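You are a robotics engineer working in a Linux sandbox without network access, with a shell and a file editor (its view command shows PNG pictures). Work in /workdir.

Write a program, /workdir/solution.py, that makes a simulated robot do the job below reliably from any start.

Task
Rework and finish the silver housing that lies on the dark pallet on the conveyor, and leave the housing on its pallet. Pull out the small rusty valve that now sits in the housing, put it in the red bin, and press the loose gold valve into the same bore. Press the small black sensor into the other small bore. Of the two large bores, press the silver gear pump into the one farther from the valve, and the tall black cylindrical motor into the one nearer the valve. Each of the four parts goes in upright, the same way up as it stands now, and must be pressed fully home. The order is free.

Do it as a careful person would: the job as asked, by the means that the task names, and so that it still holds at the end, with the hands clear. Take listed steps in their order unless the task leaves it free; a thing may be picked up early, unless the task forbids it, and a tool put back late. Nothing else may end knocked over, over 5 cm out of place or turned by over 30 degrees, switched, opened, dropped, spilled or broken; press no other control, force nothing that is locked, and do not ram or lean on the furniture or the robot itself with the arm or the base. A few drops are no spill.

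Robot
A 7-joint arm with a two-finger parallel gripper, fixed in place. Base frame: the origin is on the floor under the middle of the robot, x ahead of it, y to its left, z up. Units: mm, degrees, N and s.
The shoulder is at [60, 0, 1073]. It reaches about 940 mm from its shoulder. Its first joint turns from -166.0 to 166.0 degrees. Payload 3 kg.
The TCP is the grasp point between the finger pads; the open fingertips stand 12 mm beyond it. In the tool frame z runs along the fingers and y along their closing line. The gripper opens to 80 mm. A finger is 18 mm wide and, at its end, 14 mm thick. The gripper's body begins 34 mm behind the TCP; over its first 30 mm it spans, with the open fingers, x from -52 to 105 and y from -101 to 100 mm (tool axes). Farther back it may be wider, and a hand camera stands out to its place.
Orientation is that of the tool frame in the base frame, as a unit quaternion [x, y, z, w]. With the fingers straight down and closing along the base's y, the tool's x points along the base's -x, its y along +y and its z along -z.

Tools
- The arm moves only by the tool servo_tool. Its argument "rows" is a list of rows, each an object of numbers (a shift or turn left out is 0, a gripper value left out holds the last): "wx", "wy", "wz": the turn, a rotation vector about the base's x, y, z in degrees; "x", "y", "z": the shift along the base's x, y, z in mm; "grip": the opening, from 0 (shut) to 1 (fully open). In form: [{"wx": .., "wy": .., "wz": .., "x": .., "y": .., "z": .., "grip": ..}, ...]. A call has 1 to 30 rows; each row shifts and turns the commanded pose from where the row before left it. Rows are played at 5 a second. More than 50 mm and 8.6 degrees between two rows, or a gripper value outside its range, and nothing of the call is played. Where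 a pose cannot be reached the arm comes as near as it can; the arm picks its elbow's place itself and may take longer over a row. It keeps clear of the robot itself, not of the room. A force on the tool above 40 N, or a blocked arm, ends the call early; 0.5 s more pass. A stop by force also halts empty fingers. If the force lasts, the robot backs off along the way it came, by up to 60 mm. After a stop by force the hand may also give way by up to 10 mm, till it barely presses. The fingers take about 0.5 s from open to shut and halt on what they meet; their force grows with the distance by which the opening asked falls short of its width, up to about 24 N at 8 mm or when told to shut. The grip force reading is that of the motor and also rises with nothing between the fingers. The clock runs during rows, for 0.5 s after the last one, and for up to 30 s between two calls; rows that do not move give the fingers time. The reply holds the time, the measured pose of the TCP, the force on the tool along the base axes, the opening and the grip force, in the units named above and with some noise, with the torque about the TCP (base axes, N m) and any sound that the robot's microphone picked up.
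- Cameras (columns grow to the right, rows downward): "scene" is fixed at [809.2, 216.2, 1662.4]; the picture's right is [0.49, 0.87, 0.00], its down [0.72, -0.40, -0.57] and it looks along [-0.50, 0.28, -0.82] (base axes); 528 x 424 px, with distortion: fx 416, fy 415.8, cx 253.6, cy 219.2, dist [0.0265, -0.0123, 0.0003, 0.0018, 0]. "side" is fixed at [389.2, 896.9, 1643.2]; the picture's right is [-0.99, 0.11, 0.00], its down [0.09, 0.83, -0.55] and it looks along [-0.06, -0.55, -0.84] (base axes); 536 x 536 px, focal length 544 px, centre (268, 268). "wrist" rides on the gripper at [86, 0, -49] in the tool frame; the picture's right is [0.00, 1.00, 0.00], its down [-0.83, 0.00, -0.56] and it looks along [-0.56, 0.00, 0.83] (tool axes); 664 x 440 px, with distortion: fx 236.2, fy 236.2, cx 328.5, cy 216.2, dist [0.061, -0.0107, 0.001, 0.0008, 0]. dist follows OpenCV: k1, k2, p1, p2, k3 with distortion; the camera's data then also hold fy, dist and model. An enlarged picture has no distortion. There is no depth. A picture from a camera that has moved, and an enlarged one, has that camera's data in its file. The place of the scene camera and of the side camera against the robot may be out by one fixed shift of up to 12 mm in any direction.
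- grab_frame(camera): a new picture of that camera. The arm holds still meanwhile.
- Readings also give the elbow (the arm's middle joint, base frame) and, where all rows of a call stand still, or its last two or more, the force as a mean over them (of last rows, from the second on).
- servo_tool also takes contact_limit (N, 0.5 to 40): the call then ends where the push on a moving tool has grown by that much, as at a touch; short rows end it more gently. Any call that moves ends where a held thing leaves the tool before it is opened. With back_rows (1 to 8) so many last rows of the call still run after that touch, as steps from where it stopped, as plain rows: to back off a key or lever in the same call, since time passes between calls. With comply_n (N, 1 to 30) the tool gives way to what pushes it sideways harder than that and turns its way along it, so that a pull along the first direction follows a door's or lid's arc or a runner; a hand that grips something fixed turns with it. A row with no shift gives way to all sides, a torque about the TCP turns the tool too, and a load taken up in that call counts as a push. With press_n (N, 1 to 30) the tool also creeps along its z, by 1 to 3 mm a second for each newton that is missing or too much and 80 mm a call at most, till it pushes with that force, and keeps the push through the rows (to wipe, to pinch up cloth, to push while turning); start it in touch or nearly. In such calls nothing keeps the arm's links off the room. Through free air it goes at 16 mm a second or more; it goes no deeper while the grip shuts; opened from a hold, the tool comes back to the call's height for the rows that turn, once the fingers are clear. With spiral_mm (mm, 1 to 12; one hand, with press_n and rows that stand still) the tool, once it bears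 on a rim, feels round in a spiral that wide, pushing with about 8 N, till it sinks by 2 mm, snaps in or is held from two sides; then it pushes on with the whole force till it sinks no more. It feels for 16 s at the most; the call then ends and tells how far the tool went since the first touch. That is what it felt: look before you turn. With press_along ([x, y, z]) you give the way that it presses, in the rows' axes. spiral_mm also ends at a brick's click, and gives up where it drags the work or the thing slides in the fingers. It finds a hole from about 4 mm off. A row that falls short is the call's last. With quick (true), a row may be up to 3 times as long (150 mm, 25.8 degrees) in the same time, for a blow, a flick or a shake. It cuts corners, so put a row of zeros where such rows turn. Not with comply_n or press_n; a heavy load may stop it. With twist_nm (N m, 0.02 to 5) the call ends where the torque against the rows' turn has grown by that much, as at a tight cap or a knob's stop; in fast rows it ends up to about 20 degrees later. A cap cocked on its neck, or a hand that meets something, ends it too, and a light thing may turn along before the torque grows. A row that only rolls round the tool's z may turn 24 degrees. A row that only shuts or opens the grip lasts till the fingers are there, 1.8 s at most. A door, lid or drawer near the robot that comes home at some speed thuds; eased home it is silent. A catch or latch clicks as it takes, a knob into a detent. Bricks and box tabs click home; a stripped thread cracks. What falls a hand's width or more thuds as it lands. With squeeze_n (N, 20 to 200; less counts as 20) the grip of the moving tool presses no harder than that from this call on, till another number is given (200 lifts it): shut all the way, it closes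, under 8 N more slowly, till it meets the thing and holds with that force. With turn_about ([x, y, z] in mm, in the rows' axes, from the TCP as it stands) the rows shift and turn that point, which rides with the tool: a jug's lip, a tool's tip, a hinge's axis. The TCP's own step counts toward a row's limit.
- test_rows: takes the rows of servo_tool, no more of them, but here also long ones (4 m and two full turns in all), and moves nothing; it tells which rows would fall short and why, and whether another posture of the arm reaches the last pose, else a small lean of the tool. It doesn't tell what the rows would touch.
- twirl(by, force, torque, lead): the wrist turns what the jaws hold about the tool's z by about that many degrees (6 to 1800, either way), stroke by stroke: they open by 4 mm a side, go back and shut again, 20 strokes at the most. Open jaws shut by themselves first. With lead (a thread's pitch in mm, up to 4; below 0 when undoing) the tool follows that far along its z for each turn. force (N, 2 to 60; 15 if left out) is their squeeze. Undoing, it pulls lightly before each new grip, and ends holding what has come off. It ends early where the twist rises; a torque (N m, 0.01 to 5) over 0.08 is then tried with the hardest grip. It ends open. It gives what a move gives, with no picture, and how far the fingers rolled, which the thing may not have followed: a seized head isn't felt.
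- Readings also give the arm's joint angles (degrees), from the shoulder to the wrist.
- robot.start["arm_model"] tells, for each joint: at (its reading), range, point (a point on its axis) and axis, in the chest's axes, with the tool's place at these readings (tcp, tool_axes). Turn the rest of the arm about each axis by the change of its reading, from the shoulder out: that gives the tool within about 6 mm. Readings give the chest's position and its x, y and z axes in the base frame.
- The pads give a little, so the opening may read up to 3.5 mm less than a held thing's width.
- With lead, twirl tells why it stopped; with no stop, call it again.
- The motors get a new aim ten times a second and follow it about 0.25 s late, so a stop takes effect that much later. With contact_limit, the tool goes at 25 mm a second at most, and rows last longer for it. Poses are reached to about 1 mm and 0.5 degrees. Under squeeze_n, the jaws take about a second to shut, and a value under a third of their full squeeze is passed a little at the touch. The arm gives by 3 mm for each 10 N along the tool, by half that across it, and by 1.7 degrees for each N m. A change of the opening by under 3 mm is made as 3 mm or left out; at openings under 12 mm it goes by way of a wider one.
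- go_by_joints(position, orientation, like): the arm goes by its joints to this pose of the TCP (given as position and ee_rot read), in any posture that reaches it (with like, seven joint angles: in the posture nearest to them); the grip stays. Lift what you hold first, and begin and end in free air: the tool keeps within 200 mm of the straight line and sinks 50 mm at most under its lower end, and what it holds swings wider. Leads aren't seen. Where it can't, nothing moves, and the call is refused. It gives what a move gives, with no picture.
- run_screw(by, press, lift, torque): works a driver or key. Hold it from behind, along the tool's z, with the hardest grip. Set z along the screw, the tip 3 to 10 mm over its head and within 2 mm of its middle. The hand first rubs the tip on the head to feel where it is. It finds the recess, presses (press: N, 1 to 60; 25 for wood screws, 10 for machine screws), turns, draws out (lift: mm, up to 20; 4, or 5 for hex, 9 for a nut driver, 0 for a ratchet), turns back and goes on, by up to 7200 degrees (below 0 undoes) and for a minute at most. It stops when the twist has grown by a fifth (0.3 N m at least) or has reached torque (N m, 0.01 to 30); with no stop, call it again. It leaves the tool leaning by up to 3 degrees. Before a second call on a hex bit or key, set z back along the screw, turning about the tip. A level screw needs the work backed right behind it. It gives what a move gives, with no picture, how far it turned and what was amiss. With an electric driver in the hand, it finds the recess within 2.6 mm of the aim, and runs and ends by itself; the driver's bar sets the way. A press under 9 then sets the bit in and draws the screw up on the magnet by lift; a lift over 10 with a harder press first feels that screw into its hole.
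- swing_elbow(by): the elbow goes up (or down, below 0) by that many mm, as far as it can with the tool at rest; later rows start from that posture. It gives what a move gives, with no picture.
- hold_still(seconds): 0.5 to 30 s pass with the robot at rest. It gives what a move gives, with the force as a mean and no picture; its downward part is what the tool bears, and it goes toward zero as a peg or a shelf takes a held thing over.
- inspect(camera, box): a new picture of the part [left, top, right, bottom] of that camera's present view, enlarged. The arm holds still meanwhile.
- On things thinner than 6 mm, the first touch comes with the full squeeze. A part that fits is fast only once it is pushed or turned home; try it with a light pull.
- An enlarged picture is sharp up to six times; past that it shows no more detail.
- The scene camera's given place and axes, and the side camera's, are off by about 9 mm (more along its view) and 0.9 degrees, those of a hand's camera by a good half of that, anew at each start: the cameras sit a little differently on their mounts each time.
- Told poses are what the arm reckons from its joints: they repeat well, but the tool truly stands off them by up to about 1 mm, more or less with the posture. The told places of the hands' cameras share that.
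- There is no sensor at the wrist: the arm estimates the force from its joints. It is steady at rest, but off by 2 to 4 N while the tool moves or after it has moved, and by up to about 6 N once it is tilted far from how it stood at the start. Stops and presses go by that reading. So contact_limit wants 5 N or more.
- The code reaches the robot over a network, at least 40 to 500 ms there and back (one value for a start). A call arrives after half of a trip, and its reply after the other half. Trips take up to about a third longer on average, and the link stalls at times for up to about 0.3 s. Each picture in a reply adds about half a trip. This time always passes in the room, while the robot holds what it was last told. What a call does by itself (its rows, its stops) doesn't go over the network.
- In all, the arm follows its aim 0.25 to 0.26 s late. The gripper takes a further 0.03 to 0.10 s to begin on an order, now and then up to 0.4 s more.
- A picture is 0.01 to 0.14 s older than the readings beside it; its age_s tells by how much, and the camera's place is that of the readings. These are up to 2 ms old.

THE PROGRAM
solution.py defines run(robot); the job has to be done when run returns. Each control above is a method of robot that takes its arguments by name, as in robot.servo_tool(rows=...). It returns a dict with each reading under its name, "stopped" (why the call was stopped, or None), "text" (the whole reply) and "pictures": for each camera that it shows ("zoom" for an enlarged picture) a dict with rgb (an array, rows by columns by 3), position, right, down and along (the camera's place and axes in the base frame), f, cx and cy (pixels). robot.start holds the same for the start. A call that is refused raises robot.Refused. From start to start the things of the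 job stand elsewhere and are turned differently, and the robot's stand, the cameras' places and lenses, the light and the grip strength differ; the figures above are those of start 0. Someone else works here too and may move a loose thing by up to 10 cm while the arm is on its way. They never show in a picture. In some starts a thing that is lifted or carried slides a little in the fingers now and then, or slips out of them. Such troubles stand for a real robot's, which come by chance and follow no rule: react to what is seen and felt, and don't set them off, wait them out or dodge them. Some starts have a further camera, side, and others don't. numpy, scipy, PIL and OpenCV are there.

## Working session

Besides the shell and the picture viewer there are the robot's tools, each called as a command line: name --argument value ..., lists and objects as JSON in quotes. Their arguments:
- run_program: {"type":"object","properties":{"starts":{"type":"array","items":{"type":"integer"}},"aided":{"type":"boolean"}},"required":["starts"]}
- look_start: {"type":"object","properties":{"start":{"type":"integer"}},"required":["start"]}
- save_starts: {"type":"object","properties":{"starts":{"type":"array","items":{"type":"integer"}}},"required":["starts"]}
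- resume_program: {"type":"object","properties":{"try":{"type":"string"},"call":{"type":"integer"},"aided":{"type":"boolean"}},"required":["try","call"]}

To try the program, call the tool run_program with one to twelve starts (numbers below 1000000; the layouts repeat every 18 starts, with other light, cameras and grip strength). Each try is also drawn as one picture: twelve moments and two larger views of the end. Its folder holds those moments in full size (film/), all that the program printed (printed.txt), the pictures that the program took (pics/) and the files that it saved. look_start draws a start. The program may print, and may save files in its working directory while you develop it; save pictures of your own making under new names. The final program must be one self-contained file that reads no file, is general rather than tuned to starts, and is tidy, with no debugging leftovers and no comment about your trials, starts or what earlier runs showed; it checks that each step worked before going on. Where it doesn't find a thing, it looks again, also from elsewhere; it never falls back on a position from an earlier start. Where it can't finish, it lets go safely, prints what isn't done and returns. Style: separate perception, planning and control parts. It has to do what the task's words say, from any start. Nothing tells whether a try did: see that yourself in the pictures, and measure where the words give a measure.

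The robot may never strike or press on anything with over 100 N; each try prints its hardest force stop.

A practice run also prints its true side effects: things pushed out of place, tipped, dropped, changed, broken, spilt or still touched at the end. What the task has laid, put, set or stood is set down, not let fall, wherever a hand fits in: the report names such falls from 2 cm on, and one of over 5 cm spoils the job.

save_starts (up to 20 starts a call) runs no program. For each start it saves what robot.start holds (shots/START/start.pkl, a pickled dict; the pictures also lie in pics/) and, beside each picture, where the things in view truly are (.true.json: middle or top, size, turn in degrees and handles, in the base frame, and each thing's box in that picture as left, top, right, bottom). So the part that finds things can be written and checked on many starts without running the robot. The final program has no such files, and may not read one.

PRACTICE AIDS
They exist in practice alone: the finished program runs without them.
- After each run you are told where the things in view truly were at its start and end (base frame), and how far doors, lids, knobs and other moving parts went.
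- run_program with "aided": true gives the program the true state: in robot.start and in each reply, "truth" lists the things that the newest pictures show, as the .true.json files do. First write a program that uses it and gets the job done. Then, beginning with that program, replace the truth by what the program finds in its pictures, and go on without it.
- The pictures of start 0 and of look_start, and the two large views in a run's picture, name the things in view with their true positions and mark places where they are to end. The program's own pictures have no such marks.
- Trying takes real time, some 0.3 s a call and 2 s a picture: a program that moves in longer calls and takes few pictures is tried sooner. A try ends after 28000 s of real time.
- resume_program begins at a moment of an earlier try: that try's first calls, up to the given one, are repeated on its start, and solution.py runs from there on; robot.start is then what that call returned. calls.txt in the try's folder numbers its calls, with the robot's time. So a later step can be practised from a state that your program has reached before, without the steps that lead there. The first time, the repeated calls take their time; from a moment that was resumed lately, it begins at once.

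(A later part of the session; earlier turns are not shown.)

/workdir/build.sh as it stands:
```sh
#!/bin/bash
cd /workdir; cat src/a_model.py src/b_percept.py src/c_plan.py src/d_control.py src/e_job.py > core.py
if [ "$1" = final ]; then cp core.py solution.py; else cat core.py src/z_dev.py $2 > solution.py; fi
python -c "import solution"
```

run_program --starts '[124,125,126,127,128,129]' --aided true

```text
start 124: the program ran to its end; ended at 802 s after 487 calls; force stops 0; side effects: none; picture: runs/022_start124/film.png
truly, at the start (base frame, mm): rusty valve with a torn seal middle [342.0, 402.0, 919.0], turned -45.0 degrees; red reject bin middle [650.0, 173.0, 849.0], turned -143.0 degrees; non-return valve middle [449.0, 477.0, 897.0], turned -45.0 degrees; valve bore of housing four four one six top [342.0, 402.0, 898.0], turned -45.0 degrees; clutch sensor middle [402.0, 541.0, 902.0], turned 165.0 degrees; sensor bore of housing four four one six top [300.0, 441.0, 898.0], turned -45.0 degrees; gear pump middle [202.0, 456.0, 917.0], turned -45.0 degrees; pump bore of housing four four one six top [297.0, 502.0, 898.0], turned -45.0 degrees; pump motor middle [337.0, 592.0, 939.0], turned -45.0 degrees; motor bore of housing four four one six top [363.0, 455.0, 898.0], turned -45.0 degrees
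truly, at the end (base frame, mm): rusty valve with a torn seal middle [647.0, 171.0, 835.0], turned -14.0 degrees; red reject bin middle [650.0, 173.0, 849.0], turned -143.0 degrees; non-return valve middle [342.0, 401.0, 919.0], turned -64.0 degrees; valve bore of housing four four one six top [342.0, 402.0, 898.0], turned -45.0 degrees; clutch sensor middle [302.0, 441.0, 924.0], turned 101.0 degrees; sensor bore of housing four four one six top [300.0, 441.0, 898.0], turned -45.0 degrees; gear pump middle [298.0, 502.0, 939.0], turned -31.0 degrees; pump bore of housing four four one six top [297.0, 502.0, 898.0], turned -45.0 degrees; pump motor middle [365.0, 457.0, 961.0], turned -44.0 degrees; motor bore of housing four four one six top [363.0, 455.0, 898.0], turned -45.0 degrees; hanging air screwdriver four middle [639.0, 337.0, 1352.0], slid to -0.0 (shut 0.0, open 200.0); raw casting middle [844.0, 349.0, 1018.0], turned -45.0 degrees; parts crate middle [886.0, 391.0, 1127.0], turned -45.0 degrees; raw casting middle [913.0, 418.0, 1070.0], turned -45.0 degrees
truly, parts that move: hanging air screwdriver four slides from 0 (shut) to 200 (open) mm: -0 at the start, -0 to -0 on the way, -0 at the end; hanging air screwdriver three slides from 0 (shut) to 200 (open) mm: -0 at the start, -0 to -0 on the way, -0 at the end
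Setback: no grasp has room and is within reach
Setback: the gear pump is no longer where it was
Setback: the motor is no longer where it was
The housing is finished.

start 125: the program ran to its end; ended at 1523 s after 905 calls; force stops 0; side effects: sensor m was not pressed home; picture: runs/022_start125/film.png
truly, at the start (base frame, mm): rusty valve with a torn seal middle [448.0, 508.0, 919.0], turned -45.0 degrees; red reject bin middle [622.0, 397.0, 849.0], turned -119.0 degrees; non-return valve middle [555.0, 583.0, 897.0], turned -45.0 degrees; valve bore of housing four four one six top [448.0, 508.0, 898.0], turned -45.0 degrees; clutch sensor middle [488.0, 649.0, 902.0], turned -59.0 degrees; sensor bore of housing four four one six top [406.0, 547.0, 898.0], turned -45.0 degrees; gear pump middle [308.0, 562.0, 917.0], turned -45.0 degrees; pump bore of housing four four one six top [403.0, 608.0, 898.0], turned -45.0 degrees; pump motor middle [443.0, 698.0, 939.0], turned -45.0 degrees; motor bore of housing four four one six top [469.0, 561.0, 898.0], turned -45.0 degrees
truly, at the end (base frame, mm): rusty valve with a torn seal middle [590.0, 415.0, 835.0], turned -60.0 degrees; red reject bin middle [622.0, 397.0, 849.0], turned -119.0 degrees; non-return valve middle [449.0, 508.0, 919.0], turned -45.0 degrees; valve bore of housing four four one six top [448.0, 508.0, 898.0], turned -45.0 degrees; clutch sensor middle [512.0, 630.0, 887.0], turned -81.0 degrees; sensor bore of housing four four one six top [406.0, 547.0, 898.0], turned -45.0 degrees; gear pump middle [403.0, 609.0, 939.0], turned -29.0 degrees; pump bore of housing four four one six top [403.0, 608.0, 898.0], turned -45.0 degrees; pump motor middle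 [471.0, 563.0, 961.0], turned -46.0 degrees; motor bore of housing four four one six top [469.0, 561.0, 898.0], turned -45.0 degrees; valve-fitted housing middle [431.0, 573.0, 901.0], turned -45.0 degrees; workpiece pallet middle [431.0, 573.0, 874.0], turned -45.0 degrees; grease cartridge middle [403.0, 969.0, 965.0], turned -45.0 degrees
truly, parts that move: hanging air screwdriver four slides from 0 (shut) to 200 (open) mm: -0 at the start, -0 to -0 on the way, -0 at the end
Setback: the gold valve is no longer where it was
Setback: the gear pump is no longer where it was
Setback: a move was stopped: stopped in row 3: the held thing left the tool; the commanded pose is now the measured one
Setback: the motor is no longer where it was
Not done: sensor

start 126: the program ran to its end; ended at 1425 s after 851 calls; force stops 0; side effects: sensor m was not pressed home; picture: runs/022_start126/film.png
truly, at the start (base frame, mm): rusty valve with a torn seal middle [377.0, 508.0, 919.0], turned -45.0 degrees; red reject bin middle [580.0, 379.0, 849.0], turned -148.0 degrees; non-return valve middle [484.0, 584.0, 897.0], turned -45.0 degrees; valve bore of housing four four one six top [377.0, 508.0, 898.0], turned -45.0 degrees; clutch sensor middle [418.0, 642.0, 902.0], turned 67.0 degrees; sensor bore of housing four four one six top [335.0, 547.0, 898.0], turned -45.0 degrees; gear pump middle [237.0, 562.0, 917.0], turned -45.0 degrees; pump bore of housing four four one six top [332.0, 608.0, 898.0], turned -45.0 degrees; pump motor middle [372.0, 698.0, 939.0], turned -45.0 degrees; motor bore of housing four four one six top [398.0, 561.0, 898.0], turned -45.0 degrees; valve-fitted housing middle [360.0, 573.0, 901.0], turned -45.0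 degrees
truly, at the end (base frame, mm): rusty valve with a torn seal middle [562.0, 409.0, 835.0], turned -31.0 degrees; red reject bin middle [580.0, 379.0, 849.0], turned -148.0 degrees; non-return valve middle [378.0, 508.0, 919.0], turned -45.0 degrees; valve bore of housing four four one six top [377.0, 508.0, 898.0], turned -45.0 degrees; clutch sensor middle [439.0, 629.0, 887.0], turned -60.0 degrees; sensor bore of housing four four one six top [335.0, 548.0, 898.0], turned -45.0 degrees; gear pump middle [332.0, 609.0, 939.0], turned -60.0 degrees; pump bore of housing four four one six top [332.0, 608.0, 898.0], turned -45.0 degrees; pump motor middle [399.0, 562.0, 961.0], turned -45.0 degrees; motor bore of housing four four one six top [398.0, 561.0, 898.0], turned -45.0 degrees; valve-fitted housing middle [360.0, 573.0, 901.0], turned -45.0 degrees; workpiece pallet middle [360.0, 573.0, 874.0], turned -45.0 degrees; grease cartridge middle [332.0, 969.0, 965.0], turned -45.0 degrees
truly, parts that move: hanging air screwdriver four slides from 0 (shut) to 200 (open) mm: -0 at the start, -0 to -0 on the way, -0 at the end
Setback: the gold valve is no longer where it was
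Setback: the gear pump is no longer where it was
Setback: the motor is no longer where it was
Not done: sensor

start 127: the program ran to its end; ended at 689 s after 472 calls; force stops 0; side effects: none; picture: runs/022_start127/film.png
truly, at the start (base frame, mm): rusty valve with a torn seal middle [378.0, 578.0, 919.0], turned -45.0 degrees; red reject bin middle [615.0, 387.0, 849.0], turned -134.0 degrees; non-return valve middle [484.0, 654.0, 897.0], turned -45.0 degrees; valve bore of housing four four one six top [378.0, 578.0, 898.0], turned -45.0 degrees; clutch sensor middle [292.0, 551.0, 902.0], turned 119.0 degrees; sensor bore of housing four four one six top [335.0, 618.0, 898.0], turned -45.0 degrees; gear pump middle [237.0, 633.0, 917.0], turned -45.0 degrees; pump bore of housing four four one six top [332.0, 679.0, 898.0], turned -45.0 degrees; pump motor middle [373.0, 769.0, 939.0], turned -45.0 degrees; motor bore of housing four four one six top [398.0, 631.0, 898.0], turned -45.0 degrees
truly, at the end (base frame, mm): rusty valve with a torn seal middle [591.0, 412.0, 835.0], turned -75.0 degrees; red reject bin middle [615.0, 387.0, 849.0], turned -134.0 degrees; non-return valve middle [378.0, 578.0, 919.0], turned -45.0 degrees; valve bore of housing four four one six top [378.0, 579.0, 898.0], turned -45.0 degrees; clutch sensor middle [335.0, 618.0, 924.0], turned 119.0 degrees; sensor bore of housing four four one six top [335.0, 618.0, 898.0], turned -45.0 degrees; gear pump middle [333.0, 679.0, 939.0], turned -30.0 degrees; pump bore of housing four four one six top [332.0, 679.0, 898.0], turned -45.0 degrees; pump motor middle [400.0, 634.0, 961.0], turned -45.0 degrees; motor bore of housing four four one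 six top [398.0, 632.0, 898.0], turned -45.0 degrees; hanging air screwdriver four middle [675.0, 513.0, 1352.0], slid to -0.0 (shut 0.0, open 200.0); parts crate middle [921.0, 567.0, 1127.0], turned -45.0 degrees; valve-fitted housing middle [361.0, 644.0, 901.0], turned -45.0 degrees; workpiece pallet middle [361.0, 643.0, 874.0], turned -45.0 degrees
truly, parts that move: hanging air screwdriver four slides from 0 (shut) to 200 (open) mm: -0 at the start, -0 to -0 on the way, -0 at the end
Setback: the sensor is no longer where it was
Setback: the gear pump is no longer where it was
Setback: the motor is no longer where it was
The housing is finished.

start 128: the program ran to its end; ended at 1197 s after 666 calls; force stops 0; side effects: none; picture: runs/022_start128/film.png
truly, at the start (base frame, mm): rusty valve with a torn seal middle [413.0, 472.0, 919.0], turned -45.0 degrees; red reject bin middle [682.0, 251.0, 849.0], turned 61.0 degrees; non-return valve middle [520.0, 548.0, 897.0], turned -45.0 degrees; valve bore of housing four four one six top [413.0, 472.0, 898.0], turned -45.0 degrees; clutch sensor middle [484.0, 608.0, 902.0], turned 169.0 degrees; sensor bore of housing four four one six top [371.0, 512.0, 898.0], turned -45.0 degrees; gear pump middle [272.0, 527.0, 917.0], turned -45.0 degrees; pump bore of housing four four one six top [368.0, 573.0, 898.0], turned -45.0 degrees; pump motor middle [408.0, 663.0, 939.0], turned -45.0 degrees; motor bore of housing four four one six top [433.0, 525.0, 898.0], turned -45.0 degrees; valve-fitted housing middle [396.0, 537.0, 901.0], turned -45.0 degrees; workpiece pallet middle [396.0, 537.0, 874.0], turned -45.0 degrees; hanging air screwdriver four middle [710.0, 407.0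, 1352.0], slid to -0.0 (shut 0.0, open 200.0)
truly, at the end (base frame, mm): rusty valve with a torn seal middle [714.0, 234.0, 835.0], turned -60.0 degrees; red reject bin middle [682.0, 251.0, 849.0], turned 61.0 degrees; non-return valve middle [414.0, 471.0, 919.0], turned -34.0 degrees; valve bore of housing four four one six top [413.0, 472.0, 898.0], turned -45.0 degrees; clutch sensor middle [372.0, 512.0, 924.0], turned 170.0 degrees; sensor bore of housing four four one six top [371.0, 512.0, 898.0], turned -45.0 degrees; gear pump middle [368.0, 573.0, 939.0], turned -30.0 degrees; pump bore of housing four four one six top [368.0, 573.0, 898.0], turned -45.0 degrees; pump motor middle [435.0, 527.0, 961.0], turned -45.0 degrees; motor bore of housing four four one six top [433.0, 525.0, 898.0], turned -45.0 degrees; hanging air screwdriver four middle [710.0, 407.0, 1352.0], slid to -0.0 (shut 0.0, open 200.0); raw casting middle [915.0, 420.0, 1018.0], turned -45.0 degrees; parts crate middle [956.0, 461.0, 1127.0], turned -45.0 degrees
truly, parts that move: hanging air screwdriver four slides from 0 (shut) to 200 (open) mm: -0 at the start, -0 to -0 on the way, -0 at the end; greasing station start button slides from 0 (shut) to 4 (open) mm: -0 at the start, -0 to -0 on the way, -0 at the end
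Setback: the gold valve is no longer where it was
Setback: a move was stopped: stopped in row 3: the held thing left the tool; the commanded pose is now the measured one
Setback: the sensor is no longer where it was
Setback: the motor is no longer where it was
The housing is finished.

start 129: the program ran to its end; ended at 878 s after 560 calls; force stops 0; side effects: none; picture: runs/022_start129/film.png
truly, at the start (base frame, mm): rusty valve with a torn seal middle [236.0, 508.0, 919.0], turned -45.0 degrees; red reject bin middle [459.0, 385.0, 849.0], turned 43.0 degrees; non-return valve middle [343.0, 583.0, 897.0], turned -45.0 degrees; valve bore of housing four four one six top [236.0, 508.0, 898.0], turned -45.0 degrees; clutch sensor middle [272.0, 656.0, 902.0], turned 125.0 degrees; sensor bore of housing four four one six top [194.0, 547.0, 898.0], turned -45.0 degrees; gear pump middle [95.0, 562.0, 917.0], turned -45.0 degrees; pump bore of housing four four one six top [191.0, 608.0, 898.0], turned -45.0 degrees; pump motor middle [231.0, 698.0, 939.0], turned -45.0 degrees; motor bore of housing four four one six top [257.0, 561.0, 898.0], turned -45.0 degrees; valve-fitted housing middle [219.0, 573.0, 901.0], turned -45.0 degrees; workpiece pallet middle [219.0, 573.0, 874.0], turned -45.0 degrees
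truly, at the end (base frame, mm): rusty valve with a torn seal middle [477.0, 376.0, 823.0], turned 117.0 degrees; red reject bin middle [459.0, 385.0, 849.0], turned 43.0 degrees; non-return valve middle [237.0, 508.0, 919.0], turned -45.0 degrees; valve bore of housing four four one six top [236.0, 508.0, 898.0], turned -45.0 degrees; clutch sensor middle [194.0, 546.0, 924.0], turned 125.0 degrees; sensor bore of housing four four one six top [194.0, 547.0, 898.0], turned -45.0 degrees; gear pump middle [191.0, 609.0, 939.0], turned -30.0 degrees; pump bore of housing four four one six top [191.0, 608.0, 898.0], turned -45.0 degrees; pump motor middle [258.0, 563.0, 961.0], turned -45.0 degrees; motor bore of housing four four one six top [257.0, 561.0, 898.0], turned -45.0 degrees; hanging air screwdriver four middle [533.0, 443.0, 1352.0], slid to -0.0 (shut 0.0, open 200.0); valve-fitted housing middle [219.0, 573.0, 901.0], turned -45.0 degrees; workpiece pallet middle [219.0, 573.0, 874.0], turned -45.0 degrees; parts crate middle [779.0, 497.0, 1127.0], turned -45.0 degrees
truly, parts that move: hanging air screwdriver four slides from 0 (shut) to 200 (open) mm: -0 at the start, -0 to -0 on the way, -0 at the end
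Setback: a move was stopped: stopped in row 5: the held thing left the tool; the commanded pose is now the measured one
Setback: the sensor is no longer where it was
Setback: the gear pump is no longer where it was
Setback: the motor is no longer where it was
The housing is finished.
```

```bash
cd /workdir; for s in 125 126; do echo "=== $s"; grep -n "sensor\|RELOC\|reloc\|FALS\|PRINT\|!!" runs/022_start$s/log.txt | cut -c1-170 | head -48; done
```

```text
=== 125
12:  49.4   sight_part sensor 0.65 (-14.3 94.0 0.2|y-14 l0.0) moved 2.5 err [-0.5  0.2  2.5] tilt 0 #4 cpu0.5
16:  81.3   sight_part sensor 0.73 (-14.3 93.5 0.2|y-14 l0.0) moved 0.6 err [-0.9 -0.1  2.5] tilt 0 #7 cpu0.5
17:  84.9   sight_part sensor 0.67 (-14.8 93.6 0.2|y-13 l0.0) moved 0.5 err [-1.1  0.3  2.5] tilt 0 #8 cpu0.5
20:  94.4   !! [-14.8 93.5 86.5 az301.3 t-30.3 r0.1] ['stopped in row 7: the held thing left the tool; the commanded pose is now the measured one']
21:  94.4 relocation failed a move was stopped: stopped in row 7: the held thing left the tool; the commanded pose is now the measured one
34: 154.6   sight_part sensor 0.15 (80.6 96.3 -0.3|y1 l0.0) moved 4.9 err [ 44.  -46.3  16.5] tilt 90 #12 cpu0.4
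35: 163.6   sight_part sensor 0.21 (80.3 96.7 -0.3|y-6 l0.0) moved 5.3 err [ 44.1 -45.8  16.5] tilt 90 #13 cpu0.4
36: 163.6   sight_part sensor 0.07 (25.5 80.5 -0.3|y-179 l0.0) moved 8.3 err [ -6.  -18.4  16.5] tilt 90 #14 cpu0.5
37: 166.4   sight_part sensor 0.09 (28.3 76.8 -0.3|y170 l0.0) moved 5.5 err [ -6.7 -23.   16.5] tilt 90 #15 cpu0.4
38: 166.4   sight_part sensor 0.05 (0.1 70.2 -0.3|y170 l0.0) moved 3.7 err [-31.2  -7.7  16.5] tilt 90 #16 cpu0.4
39: 168.6   sight_part sensor 0.05 (-3.0 71.0 -0.3|y178 l0.0) moved 2.9 err [-32.8  -4.9  16.5] tilt 90 #17 cpu0.4
42: 210.4   sight_part sensor 0.13 (201.8 -52.4 -66.3|y-158 l0.0) moved 1.0 err [  24.1 -237.1  -49.5] tilt 90 #20 cpu0.4
43: 215.4   sight_part sensor 0.20 (197.4 -52.1 -66.3|y106 l0.0) moved 3.5 err [  21.3 -233.8  -49.5] tilt 90 #21 cpu0.4
44: 215.4   sight_part sensor 0.07 (173.8 -49.3 -66.3|y151 l0.0) moved 7.6 err [   6.6 -215.1  -49.5] tilt 90 #22 cpu0.5
45: 219.2   sight_part sensor 0.02 (174.1 -49.1 -66.3|y125 l0.0) moved 7.9 err [   7.  -215.2  -49.5] tilt 90 #23 cpu0.4
46: 222.4   sight_part sensor 0.05 (130.6 -83.5 -66.3|y180 l0.0) moved 8.1 err [ -48.1 -208.6  -49.5] tilt 90 #24 cpu0.4
47: 225.6   sight_part sensor 0.07 (129.5 -85.9 -66.3|y-71 l0.0) moved 5.7 err [ -50.6 -209.5  -49.5] tilt 90 #25 cpu0.4
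48: 225.6   sight_part sensor 0.13 (3.3 -39.9 22.0|y77 l0.0) moved 5.1 err [-107.   -87.6   38.8] tilt 90 #26 cpu0.5
49: 229.5   sight_part sensor 0.20 (-0.4 -42.7 22.0|y141 l0.0) moved 6.7 err [-111.6  -86.9   38.8] tilt 90 #27 cpu0.5
51: 229.5 FALSIFIED bin 80.0
77: 289.7   sight_part sensor 0.16 (33.6 87.2 0.4|y-12 l0.0) moved 4.9 err [  4.3 -19.2  16.5] tilt 90 #42 cpu0.4
78: 296.5   sight_part sensor 0.14 (31.8 82.8 0.4|y161 l0.0) moved 5.0 err [ -0.  -21.   16.5] tilt 90 #43 cpu0.5
79: 296.5   sight_part sensor 0.11 (30.2 75.8 0.4|y175 l0.0) moved 5.9 err [ -6.2 -24.9  16.5] tilt 90 #44 cpu0.4
80: 299.3   sight_part sensor 0.09 (28.5 77.2 0.4|y170 l0.0) moved 6.0 err [ -6.4 -22.7  16.5] tilt 90 #45 cpu0.5
81: 302.8   sight_part sensor 0.05 (-109.7 -123.3 0.4|y98 l0.0) moved 6.7 err [-245.9  -66.7   16.5] tilt 90 #46 cpu0.4
82: 306.0   sight_part sensor 0.08 (-114.6 -119.4 0.4|y-88 l0.0) moved 4.5 err [-246.6  -60.5   16.5] tilt 90 #47 cpu0.4
83: 306.0   sight_part sensor 0.19 (-5.7 -37.1 22.0|y45 l0.0) moved 5.9 err [-111.5  -79.3   38.1] tilt 90 #48 cpu0.4
84: 309.8   sight_part sensor 0.20 (0.5 -42.4 22.0|y160 l0.0) moved 6.5 err [-110.8  -87.5   38.1] tilt 90 #49 cpu0.4
85: 341.9   sight_part sensor 0.16 (196.7 -52.6 -65.6|y-4 l0.0) moved 1.3 err [  20.8 -233.4  -49.5] tilt 90 #50 cpu0.5
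86: 355.8   sight_part sensor 0.15 (195.8 -53.3 -65.6|y111 l0.0) moved 2.4 err [  19.6 -233.3  -49.5] tilt 90 #51 cpu0.4
87: 359.9   sight_part sensor 0.08 (-42.6 112.1 0.4|y-2 l0.0) moved 8.0 err [-32.1  52.3  16.5] tilt 90 #52 cpu0.5
88: 363.1   sight_part sensor 0.05 (-40.7 110.0 0.4|y52 l0.0) moved 6.5 err [-32.1  49.5  16.5] tilt 90 #53 cpu0.5
89: 367.2   sight_part sensor 0.09 (202.7 60.2 -65.6|y-72 l0.0) moved 6.5 err [ 104.8 -157.9  -49.5] tilt 90 #54 cpu0.4
90: 376.6   sight_part sensor 0.03 (197.4 54.7 -65.6|y-31 l0.0) moved 7.6 err [  97.1 -158.   -49.5] tilt 90 #55 cpu0.4
91: 381.6   sight_part sensor 0.21 (-0.2 -42.8 22.0|y148 l0.0) moved 6.8 err [-111.5  -87.2   38.1] tilt 90 #56 cpu0.4
92: 384.8   sight_part sensor 0.15 (5.9 -38.2 22.0|y-143 l0.0) moved 6.3 err [-103.9  -88.3   38.1] tilt 90 #57 cpu0.4
94: 384.8 FALSIFIED gold valve (80.0 94.4 -0.3|y-120 l0.0) (25.0 105.0 0.0|y-60 l0.0)
97: 388.6 PRINT Setback: the gold valve is no longer where it was
103: 405.3   sight_part sensor 0.16 (81.0 95.7 0.4|y178 l0.0) moved 4.6 err [ 43.9 -46.9  16.5] tilt 90 #63 cpu0.4
104: 412.0   sight_part sensor 0.23 (79.6 97.0 0.4|y3 l0.0) moved 5.8 err [ 43.8 -45.   16.5] tilt 90 #64 cpu0.4
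105: 412.0   sight_part sensor 0.11 (38.9 80.3 0.4|y-120 l0.0) moved 3.3 err [  3.2 -28.   16.5] tilt 90 #65 cpu0.4
106: 414.2   sight_part sensor 0.14 (31.5 83.2 0.4|y-19 l0.0) moved 6.7 err [  0.  -20.7  16.5] tilt 90 #66 cpu0.4
107: 417.9   sight_part sensor 0.07 (-110.1 -123.3 0.4|y-83 l0.0) moved 7.5 err [-246.1  -66.6   16.5] tilt 90 #67 cpu0.4
108: 421.1   sight_part sensor 0.12 (-115.0 -121.5 0.4|y-88 l0.0) moved 6.4 err [-248.3  -61.9   16.5] tilt 90 #68 cpu0.4
109: 421.1   sight_part sensor 0.16 (-6.4 -37.3 22.0|y-35 l0.0) moved 6.5 err [-112.   -79.2   38.1] tilt 90 #69 cpu0.4
110: 424.9   sight_part sensor 0.19 (0.2 -42.9 22.0|y158 l0.0) moved 7.0 err [-111.3  -87.8   38.1] tilt 90 #70 cpu0.4
112: 457.6   sight_part sensor 0.18 (196.7 -52.5 -65.6|y177 l0.0) moved 1.3 err [  20.9 -233.5  -49.5] tilt 90 #72 cpu0.4
113: 471.5   sight_part sensor 0.14 (195.0 -53.5 -65.6|y112 l0.0) moved 3.2 err [  19.  -233.   -49.5] tilt 90 #73 cpu0.4
=== 126
13:  51.0   sight_part sensor 0.68 (-8.1 88.6 -0.4|y112 l0.0) moved 1.8 err [-2.  -0.7  1.5] tilt 0 #4 cpu0.4
17:  84.8   sight_part sensor 0.78 (-7.7 89.1 -0.4|y112 l0.0) moved 0.6 err [-1.4 -0.7  1.5] tilt 0 #7 cpu0.5
18:  88.6   sight_part sensor 0.75 (-7.5 89.3 -0.4|y-68 l0.0) moved 0.3 err [-1.1 -0.7  1.5] tilt 0 #8 cpu0.5
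21:  95.5   held 12 sensor 0.57 (-6.7 89.4 35.3|y111 l0.6) foot change [0. 0. 0.] err [-0.7 -0.1  1.2] tilt 1 #9 cpu0.2
23: 100.5   !! [-34.2 77.1 196.0 az313.2 t-30.0 r-0.0] ['heard: thud', 'stopped in row 9: the held thing left the tool; the commanded pose is now the measured one']
24: 100.5 relocation failed a move was stopped: stopped in row 9: the held thing left the tool; the commanded pose is now the measured one
38: 161.2   sight_part sensor 0.14 (81.1 95.7 -0.4|y-7 l0.0) moved 3.8 err [ 45.7 -46.3  16.5] tilt 90 #13 cpu0.4
39: 169.0   sight_part sensor 0.18 (79.5 97.1 -0.4|y-1 l0.0) moved 5.2 err [ 45.5 -44.2  16.5] tilt 90 #14 cpu0.4
40: 172.2   sight_part sensor 0.11 (-38.1 -79.3 -0.4|y-177 l0.0) moved 7.9 err [-162.5  -85.5   16.5] tilt 90 #15 cpu0.4
41: 175.3   sight_part sensor 0.09 (-43.7 -67.6 -0.4|y-47 l0.0) moved 6.2 err [-158.1  -73.3   16.5] tilt 90 #16 cpu0.4
42: 180.3   sight_part sensor 0.12 (-115.7 -120.5 -0.4|y-93 l0.0) moved 5.0 err [-246.4  -59.7   16.5] tilt 90 #17 cpu0.4
43: 183.5   sight_part sensor 0.07 (-111.9 -124.1 -0.4|y101 l0.0) moved 7.3 err [-246.3  -64.9   16.5] tilt 90 #18 cpu0.4
46: 230.2   sight_part sensor 0.08 (162.8 81.6 -66.4|y179 l0.0) moved 4.3 err [  93.4 -114.   -49.5] tilt 90 #21 cpu0.5
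47: 233.4   sight_part sensor 0.01 (168.2 90.2 -66.4|y1 l0.0) moved 5.9 err [ 103.3 -111.7  -49.5] tilt 90 #22 cpu0.4
48: 233.4   sight_part sensor 0.11 (208.5 85.2 -66.4|y174 l0.0) moved 6.3 err [ 128.3 -143.8  -49.5] tilt 90 #23 cpu0.4
49: 237.2   sight_part sensor 0.10 (208.4 82.5 -66.4|y-178 l0.0) moved 6.7 err [ 126.2 -145.7  -49.5] tilt 90 #24 cpu0.4
50: 237.2   sight_part sensor 0.06 (183.4 81.7 -66.4|y-179 l0.0) moved 4.1 err [ 108.1 -128.5  -49.5] tilt 90 #25 cpu0.5
51: 239.2   sight_part sensor 0.09 (185.4 81.4 -66.4|y-180 l0.0) moved 5.7 err [ 109.2 -130.2  -49.5] tilt 90 #26 cpu0.5
52: 242.4   sight_part sensor 0.17 (0.1 -43.3 22.0|y156 l0.0) moved 7.3 err [-109.9  -87.1   38.9] tilt 90 #27 cpu0.5
53: 245.6   sight_part sensor 0.18 (3.4 -40.5 22.0|y-136 l0.0) moved 5.7 err [-105.6  -87.5   38.9] tilt 90 #28 cpu0.5
55: 245.6 FALSIFIED bin 80.0
81: 307.0   sight_part sensor 0.13 (-38.0 -64.9 -0.2|y-176 l0.0) moved 6.6 err [-152.1  -75.5   15.5] tilt 90 #43 cpu0.5
82: 312.8   sight_part sensor 0.06 (-36.9 -74.2 -0.2|y-30 l0.0) moved 3.6 err [-157.9  -82.8   15.5] tilt 90 #44 cpu0.5
83: 316.0   sight_part sensor 0.09 (-116.7 -119.4 -0.2|y-79 l0.0) moved 5.0 err [-246.3  -58.5   15.5] tilt 90 #45 cpu0.4
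84: 319.1   sight_part sensor 0.07 (-111.0 -123.3 -0.2|y99 l0.0) moved 7.0 err [-245.1  -65.3   15.5] tilt 90 #46 cpu0.4
85: 322.7   sight_part sensor 0.17 (30.2 86.5 -0.2|y-172 l0.0) moved 6.9 err [  3.1 -16.4  15.5] tilt 90 #47 cpu0.4
86: 325.8   sight_part sensor 0.16 (34.5 89.0 -0.2|y-178 l0.0) moved 4.8 err [  7.9 -17.7  15.5] tilt 90 #48 cpu0.5
87: 325.8   sight_part sensor 0.14 (5.9 -33.4 22.0|y-159 l0.0) moved 6.4 err [-98.8 -84.2  37.7] tilt 90 #49 cpu0.5
88: 329.7   sight_part sensor 0.22 (-0.1 -43.3 22.0|y154 l0.0) moved 7.3 err [-110.1  -86.9   37.7] tilt 90 #50 cpu0.5
89: 373.0   sight_part sensor 0.09 (181.2 80.8 -66.2|y-180 l0.0) moved 3.1 err [ 106.  -127.   -50.5] tilt 90 #51 cpu0.4
90: 376.1   sight_part sensor 0.06 (188.6 83.7 -66.2|y0 l0.0) moved 6.8 err [ 113.3 -130.2  -50.5] tilt 90 #52 cpu0.4
91: 376.1   sight_part sensor 0.10 (209.7 84.4 -66.2|y-5 l0.0) moved 8.8 err [ 128.7 -144.7  -50.5] tilt 90 #53 cpu0.4
92: 379.9   sight_part sensor 0.06 (207.9 82.6 -66.2|y137 l0.0) moved 7.3 err [ 126.1 -144.7  -50.5] tilt 90 #54 cpu0.4
93: 379.9   sight_part sensor 0.08 (194.0 69.7 -66.2|y1 l0.0) moved 8.5 err [ 107.2 -143.9  -50.5] tilt 90 #55 cpu0.4
94: 381.8   sight_part sensor 0.10 (201.0 62.3 -66.2|y123 l0.0) moved 8.0 err [ 106.9 -154.2  -50.5] tilt 90 #56 cpu0.4
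95: 385.0   sight_part sensor 0.17 (-0.0 -43.3 22.0|y155 l0.0) moved 7.3 err [-110.   -87.    37.7] tilt 90 #57 cpu0.4
96: 388.1   sight_part sensor 0.16 (4.7 -39.8 22.0|y29 l0.0) moved 6.0 err [-104.2  -87.8   37.7] tilt 90 #58 cpu0.4
98: 388.1 FALSIFIED gold valve (79.7 94.3 -0.4|y-120 l0.0) (0.0 105.0 0.0|y-105 l0.0)
101: 392.9 PRINT Setback: the gold valve is no longer where it was
107: 410.5   sight_part sensor 0.15 (80.4 93.0 -0.2|y-172 l0.0) moved 2.6 err [ 43.2 -47.   15.5] tilt 90 #64 cpu0.4
108: 416.2   sight_part sensor 0.15 (80.4 95.6 -0.2|y178 l0.0) moved 5.2 err [ 45.  -45.2  15.5] tilt 90 #65 cpu0.4
109: 419.4   sight_part sensor 0.03 (-36.5 -73.6 -0.2|y-33 l0.0) moved 3.3 err [-157.3  -82.4   15.5] tilt 90 #66 cpu0.4
110: 422.5   sight_part sensor 0.10 (-43.7 -67.5 -0.2|y-45 l0.0) moved 6.1 err [-158.1  -73.    15.5] tilt 90 #67 cpu0.4
111: 427.4   sight_part sensor 0.10 (-116.1 -120.4 -0.2|y97 l0.0) moved 5.3 err [-246.7  -59.3   15.5] tilt 90 #68 cpu0.4
112: 430.6   sight_part sensor 0.11 (-109.2 -123.8 -0.2|y90 l0.0) moved 7.0 err [-244.2  -66.5   15.5] tilt 90 #69 cpu0.4
113: 430.6   sight_part sensor 0.18 (-5.4 -38.5 22.0|y-31 l0.0) moved 6.0 err [-110.5  -79.5   37.7] tilt 90 #70 cpu0.4
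114: 433.7   sight_part sensor 0.19 (0.1 -43.3 22.0|y155 l0.0) moved 7.3 err [-110.   -86.8   37.7] tilt 90 #71 cpu0.4
116: 476.4   sight_part sensor 0.07 (176.3 80.9 -66.2|y180 l0.0) moved 5.1 err [ 102.5 -123.3  -50.5] tilt 90 #73 cpu0.4
```

```bash
cd /workdir; for s in 124 127 128 129; do echo "=== $s"; grep -n "RELOC\|reloc\|FALS\|PRINT\|!!\|  bin" runs/022_start$s/log.txt | cut -c1-170 | head -48; done
```

```text
=== 124
10:  46.6   bin 0.82 (437.2 18.7 -66.0|y-8 l0.0) #1
25: 123.1 RELOCATED gold valve (-200.2 0.2 -65.8|y-135 l0.3)
35: 177.0   bin 0.83 (436.9 20.0 -66.0|y-8 l0.0) #11
48: 238.7 FALSIFIED bin -80.0
54: 261.5   !! [39.7 -35.5 182.2 az253.3 t-6.8 r0.2] ["out of reach, approached as far as the arm can: row 1 (row 1: the arm would meet the robot's body; short by 1.0 mm 
55: 262.4   !! [39.7 -35.5 182.2 az253.3 t-6.8 r0.2] ["out of reach, approached as far as the arm can: row 1 (row 1: the arm would meet the robot's body; short by 5.0 mm 
65: 287.1   bin 0.29 (366.6 30.2 -65.2|y-8 l0.0) #27
66: 289.9   bin 0.73 (437.1 20.2 -65.2|y-8 l0.0) #28
98: 413.0 FALSIFIED sensor (2.0 105.8 0.4|y-150 l0.0) (-25.0 105.0 0.0|y135 l0.0)
99: 413.0 PRINT Setback: no grasp has room and is within reach
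108: 458.4 FALSIFIED gear pump (-79.8 -95.1 0.4|y0 l0.0) (-100.0 -105.0 0.0|y165 l0.0)
111: 464.8 PRINT Setback: the gear pump is no longer where it was
163: 673.2 FALSIFIED motor (-79.9 93.2 0.4|y61 l0.0) (-25.0 105.0 0.0|y-14 l0.0)
166: 679.0 PRINT Setback: the motor is no longer where it was
195: 802.1 PRINT The housing is finished.
=== 127
9:  40.3   bin 0.86 (360.9 -2.0 -66.0|y1 l0.0) #1
24: 104.6 RELOCATED gold valve (79.4 -147.1 0.2|y-60 l0.4)
33: 151.2   bin 0.85 (361.1 -2.1 -66.0|y1 l0.0) #11
46: 211.2 FALSIFIED bin -80.0
60: 244.1   bin 0.29 (286.7 -4.4 -65.5|y1 l0.0) #28
61: 247.1   bin 0.75 (360.7 -2.3 -65.5|y1 l0.0) #29
93: 352.6 FALSIFIED sensor (16.6 -114.2 -0.4|y164 l0.0) (50.0 -105.0 0.0|y-31 l0.0)
96: 356.6 PRINT Setback: the sensor is no longer where it was
126: 462.6 FALSIFIED gear pump (-80.2 -95.0 -0.4|y-0 l0.0) (-0.0 -105.0 0.0|y-150 l0.0)
129: 466.9 PRINT Setback: the gear pump is no longer where it was
159: 574.6 FALSIFIED motor (-79.9 94.6 -0.4|y60 l0.0) (0.0 105.0 0.0|y-45 l0.0)
162: 579.3 PRINT Setback: the motor is no longer where it was
191: 689.0 PRINT The housing is finished.
=== 128
10:  48.0   bin 0.83 (405.5 -2.4 -66.0|y-164 l0.0) #1
25: 129.9 RELOCATED gear pump (-199.8 -0.0 -66.7|y0 l0.2)
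35: 184.5   bin 0.85 (405.6 -4.1 -66.0|y-164 l0.0) #11
48: 257.6 FALSIFIED bin -80.0
61: 300.0   bin 0.17 (325.9 -15.9 -65.9|y-164 l0.0) #27
62: 302.9   bin 0.90 (404.9 -2.9 -65.9|y-164 l0.0) #28
73: 349.3 FALSIFIED gold valve (79.8 94.5 -0.4|y-60 l0.0) (100.0 105.0 0.0|y-150 l0.0)
76: 354.1 PRINT Setback: the gold valve is no longer where it was
92: 421.8   !! [81.1 94.6 112.0 az195.6 t-0.1 r-0.1] ['stopped in row 3: the held thing left the tool; the commanded pose is now the measured one']
93: 421.8 PRINT Setback: a move was stopped: stopped in row 3: the held thing left the tool; the commanded pose is now the measured one
121: 541.4   !! [87.7 -99.9 183.7 az234.7 t-25.8 r-0.1] ["out of reach, approached as far as the arm can: row 1 (row 1: the arm would meet the robot's body; short by 5.0 
180: 828.0 FALSIFIED sensor (11.7 111.6 -0.4|y-146 l0.0) (-25.0 105.0 0.0|y-71 l0.0)
183: 837.2 PRINT Setback: the sensor is no longer where it was
234:1062.7 FALSIFIED motor (-80.6 93.4 -0.4|y61 l0.0) (-0.0 105.0 0.0|y-29 l0.0)
237:1068.3 PRINT Setback: the motor is no longer where it was
266:1197.0 PRINT The housing is finished.
=== 129
10:  42.7   bin 0.80 (302.1 36.5 -66.0|y178 l0.0) #1
25: 107.4 RELOCATED gold valve (79.7 -145.5 0.4|y-60 l0.3)
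35: 155.5   bin 0.80 (301.9 35.0 -66.0|y178 l0.0) #11
48: 220.2 FALSIFIED bin 80.0
58: 249.9   !! [58.6 -34.1 90.3 az255.2 t0.2 r0.1] ['stopped in row 5: the held thing left the tool; the commanded pose is now the measured one']
59: 249.9 PRINT Setback: a move was stopped: stopped in row 5: the held thing left the tool; the commanded pose is now the measured one
82: 333.9   bin 0.26 (372.2 32.1 -65.7|y178 l0.0) #40
83: 336.4   bin 0.69 (303.4 34.4 -65.7|y178 l0.0) #41
126: 515.6 FALSIFIED sensor (-21.8 94.8 0.4|y170 l0.0) (0.0 105.0 0.0|y35 l0.0)
129: 523.7 PRINT Setback: the sensor is no longer where it was
159: 645.4 FALSIFIED gear pump (-79.7 -95.1 0.4|y-0 l0.0) (-50.0 -105.0 0.0|y-165 l0.0)
162: 649.8 PRINT Setback: the gear pump is no longer where it was
192: 761.9 FALSIFIED motor (-80.3 92.5 0.4|y61 l0.0) (-100.0 105.0 0.0|y-89 l0.0)
195: 766.9 PRINT Setback: the motor is no longer where it was
224: 877.7 PRINT The housing is finished.
```

```bash
cd /workdir; ./build.sh final; python lint.py; wc -l solution.py; grep -n -i "start [0-9]\|trial\|debug\|truth\|open(\|print" solution.py; md5sum solution.py
```

```text
once: ['run']
outline unused {'eye'}
undefined: set()
2080 solution.py
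326:def footprint(part, frame):
437:        return self.fixtures() + [footprint(part, frame) for part, frame in self.parts.items()
654:        def misses(trial):
655:            place, camera = state(trial)
1135:    fallen = [footprint(other, place) for other, place in world.parts.items()
1406:    taken = Obstacles([footprint(part, frame) for part, frame in world.parts.items()]
1908:        top = footprint(part, self.world.parts[part]).top
2075:            print(f"Setback: {setback}")
2080:    print("Not done: " + ", ".join(undone) if undone else "The housing is finished.")
9de26bea5335f33e414e221ca12730c4  solution.py
```

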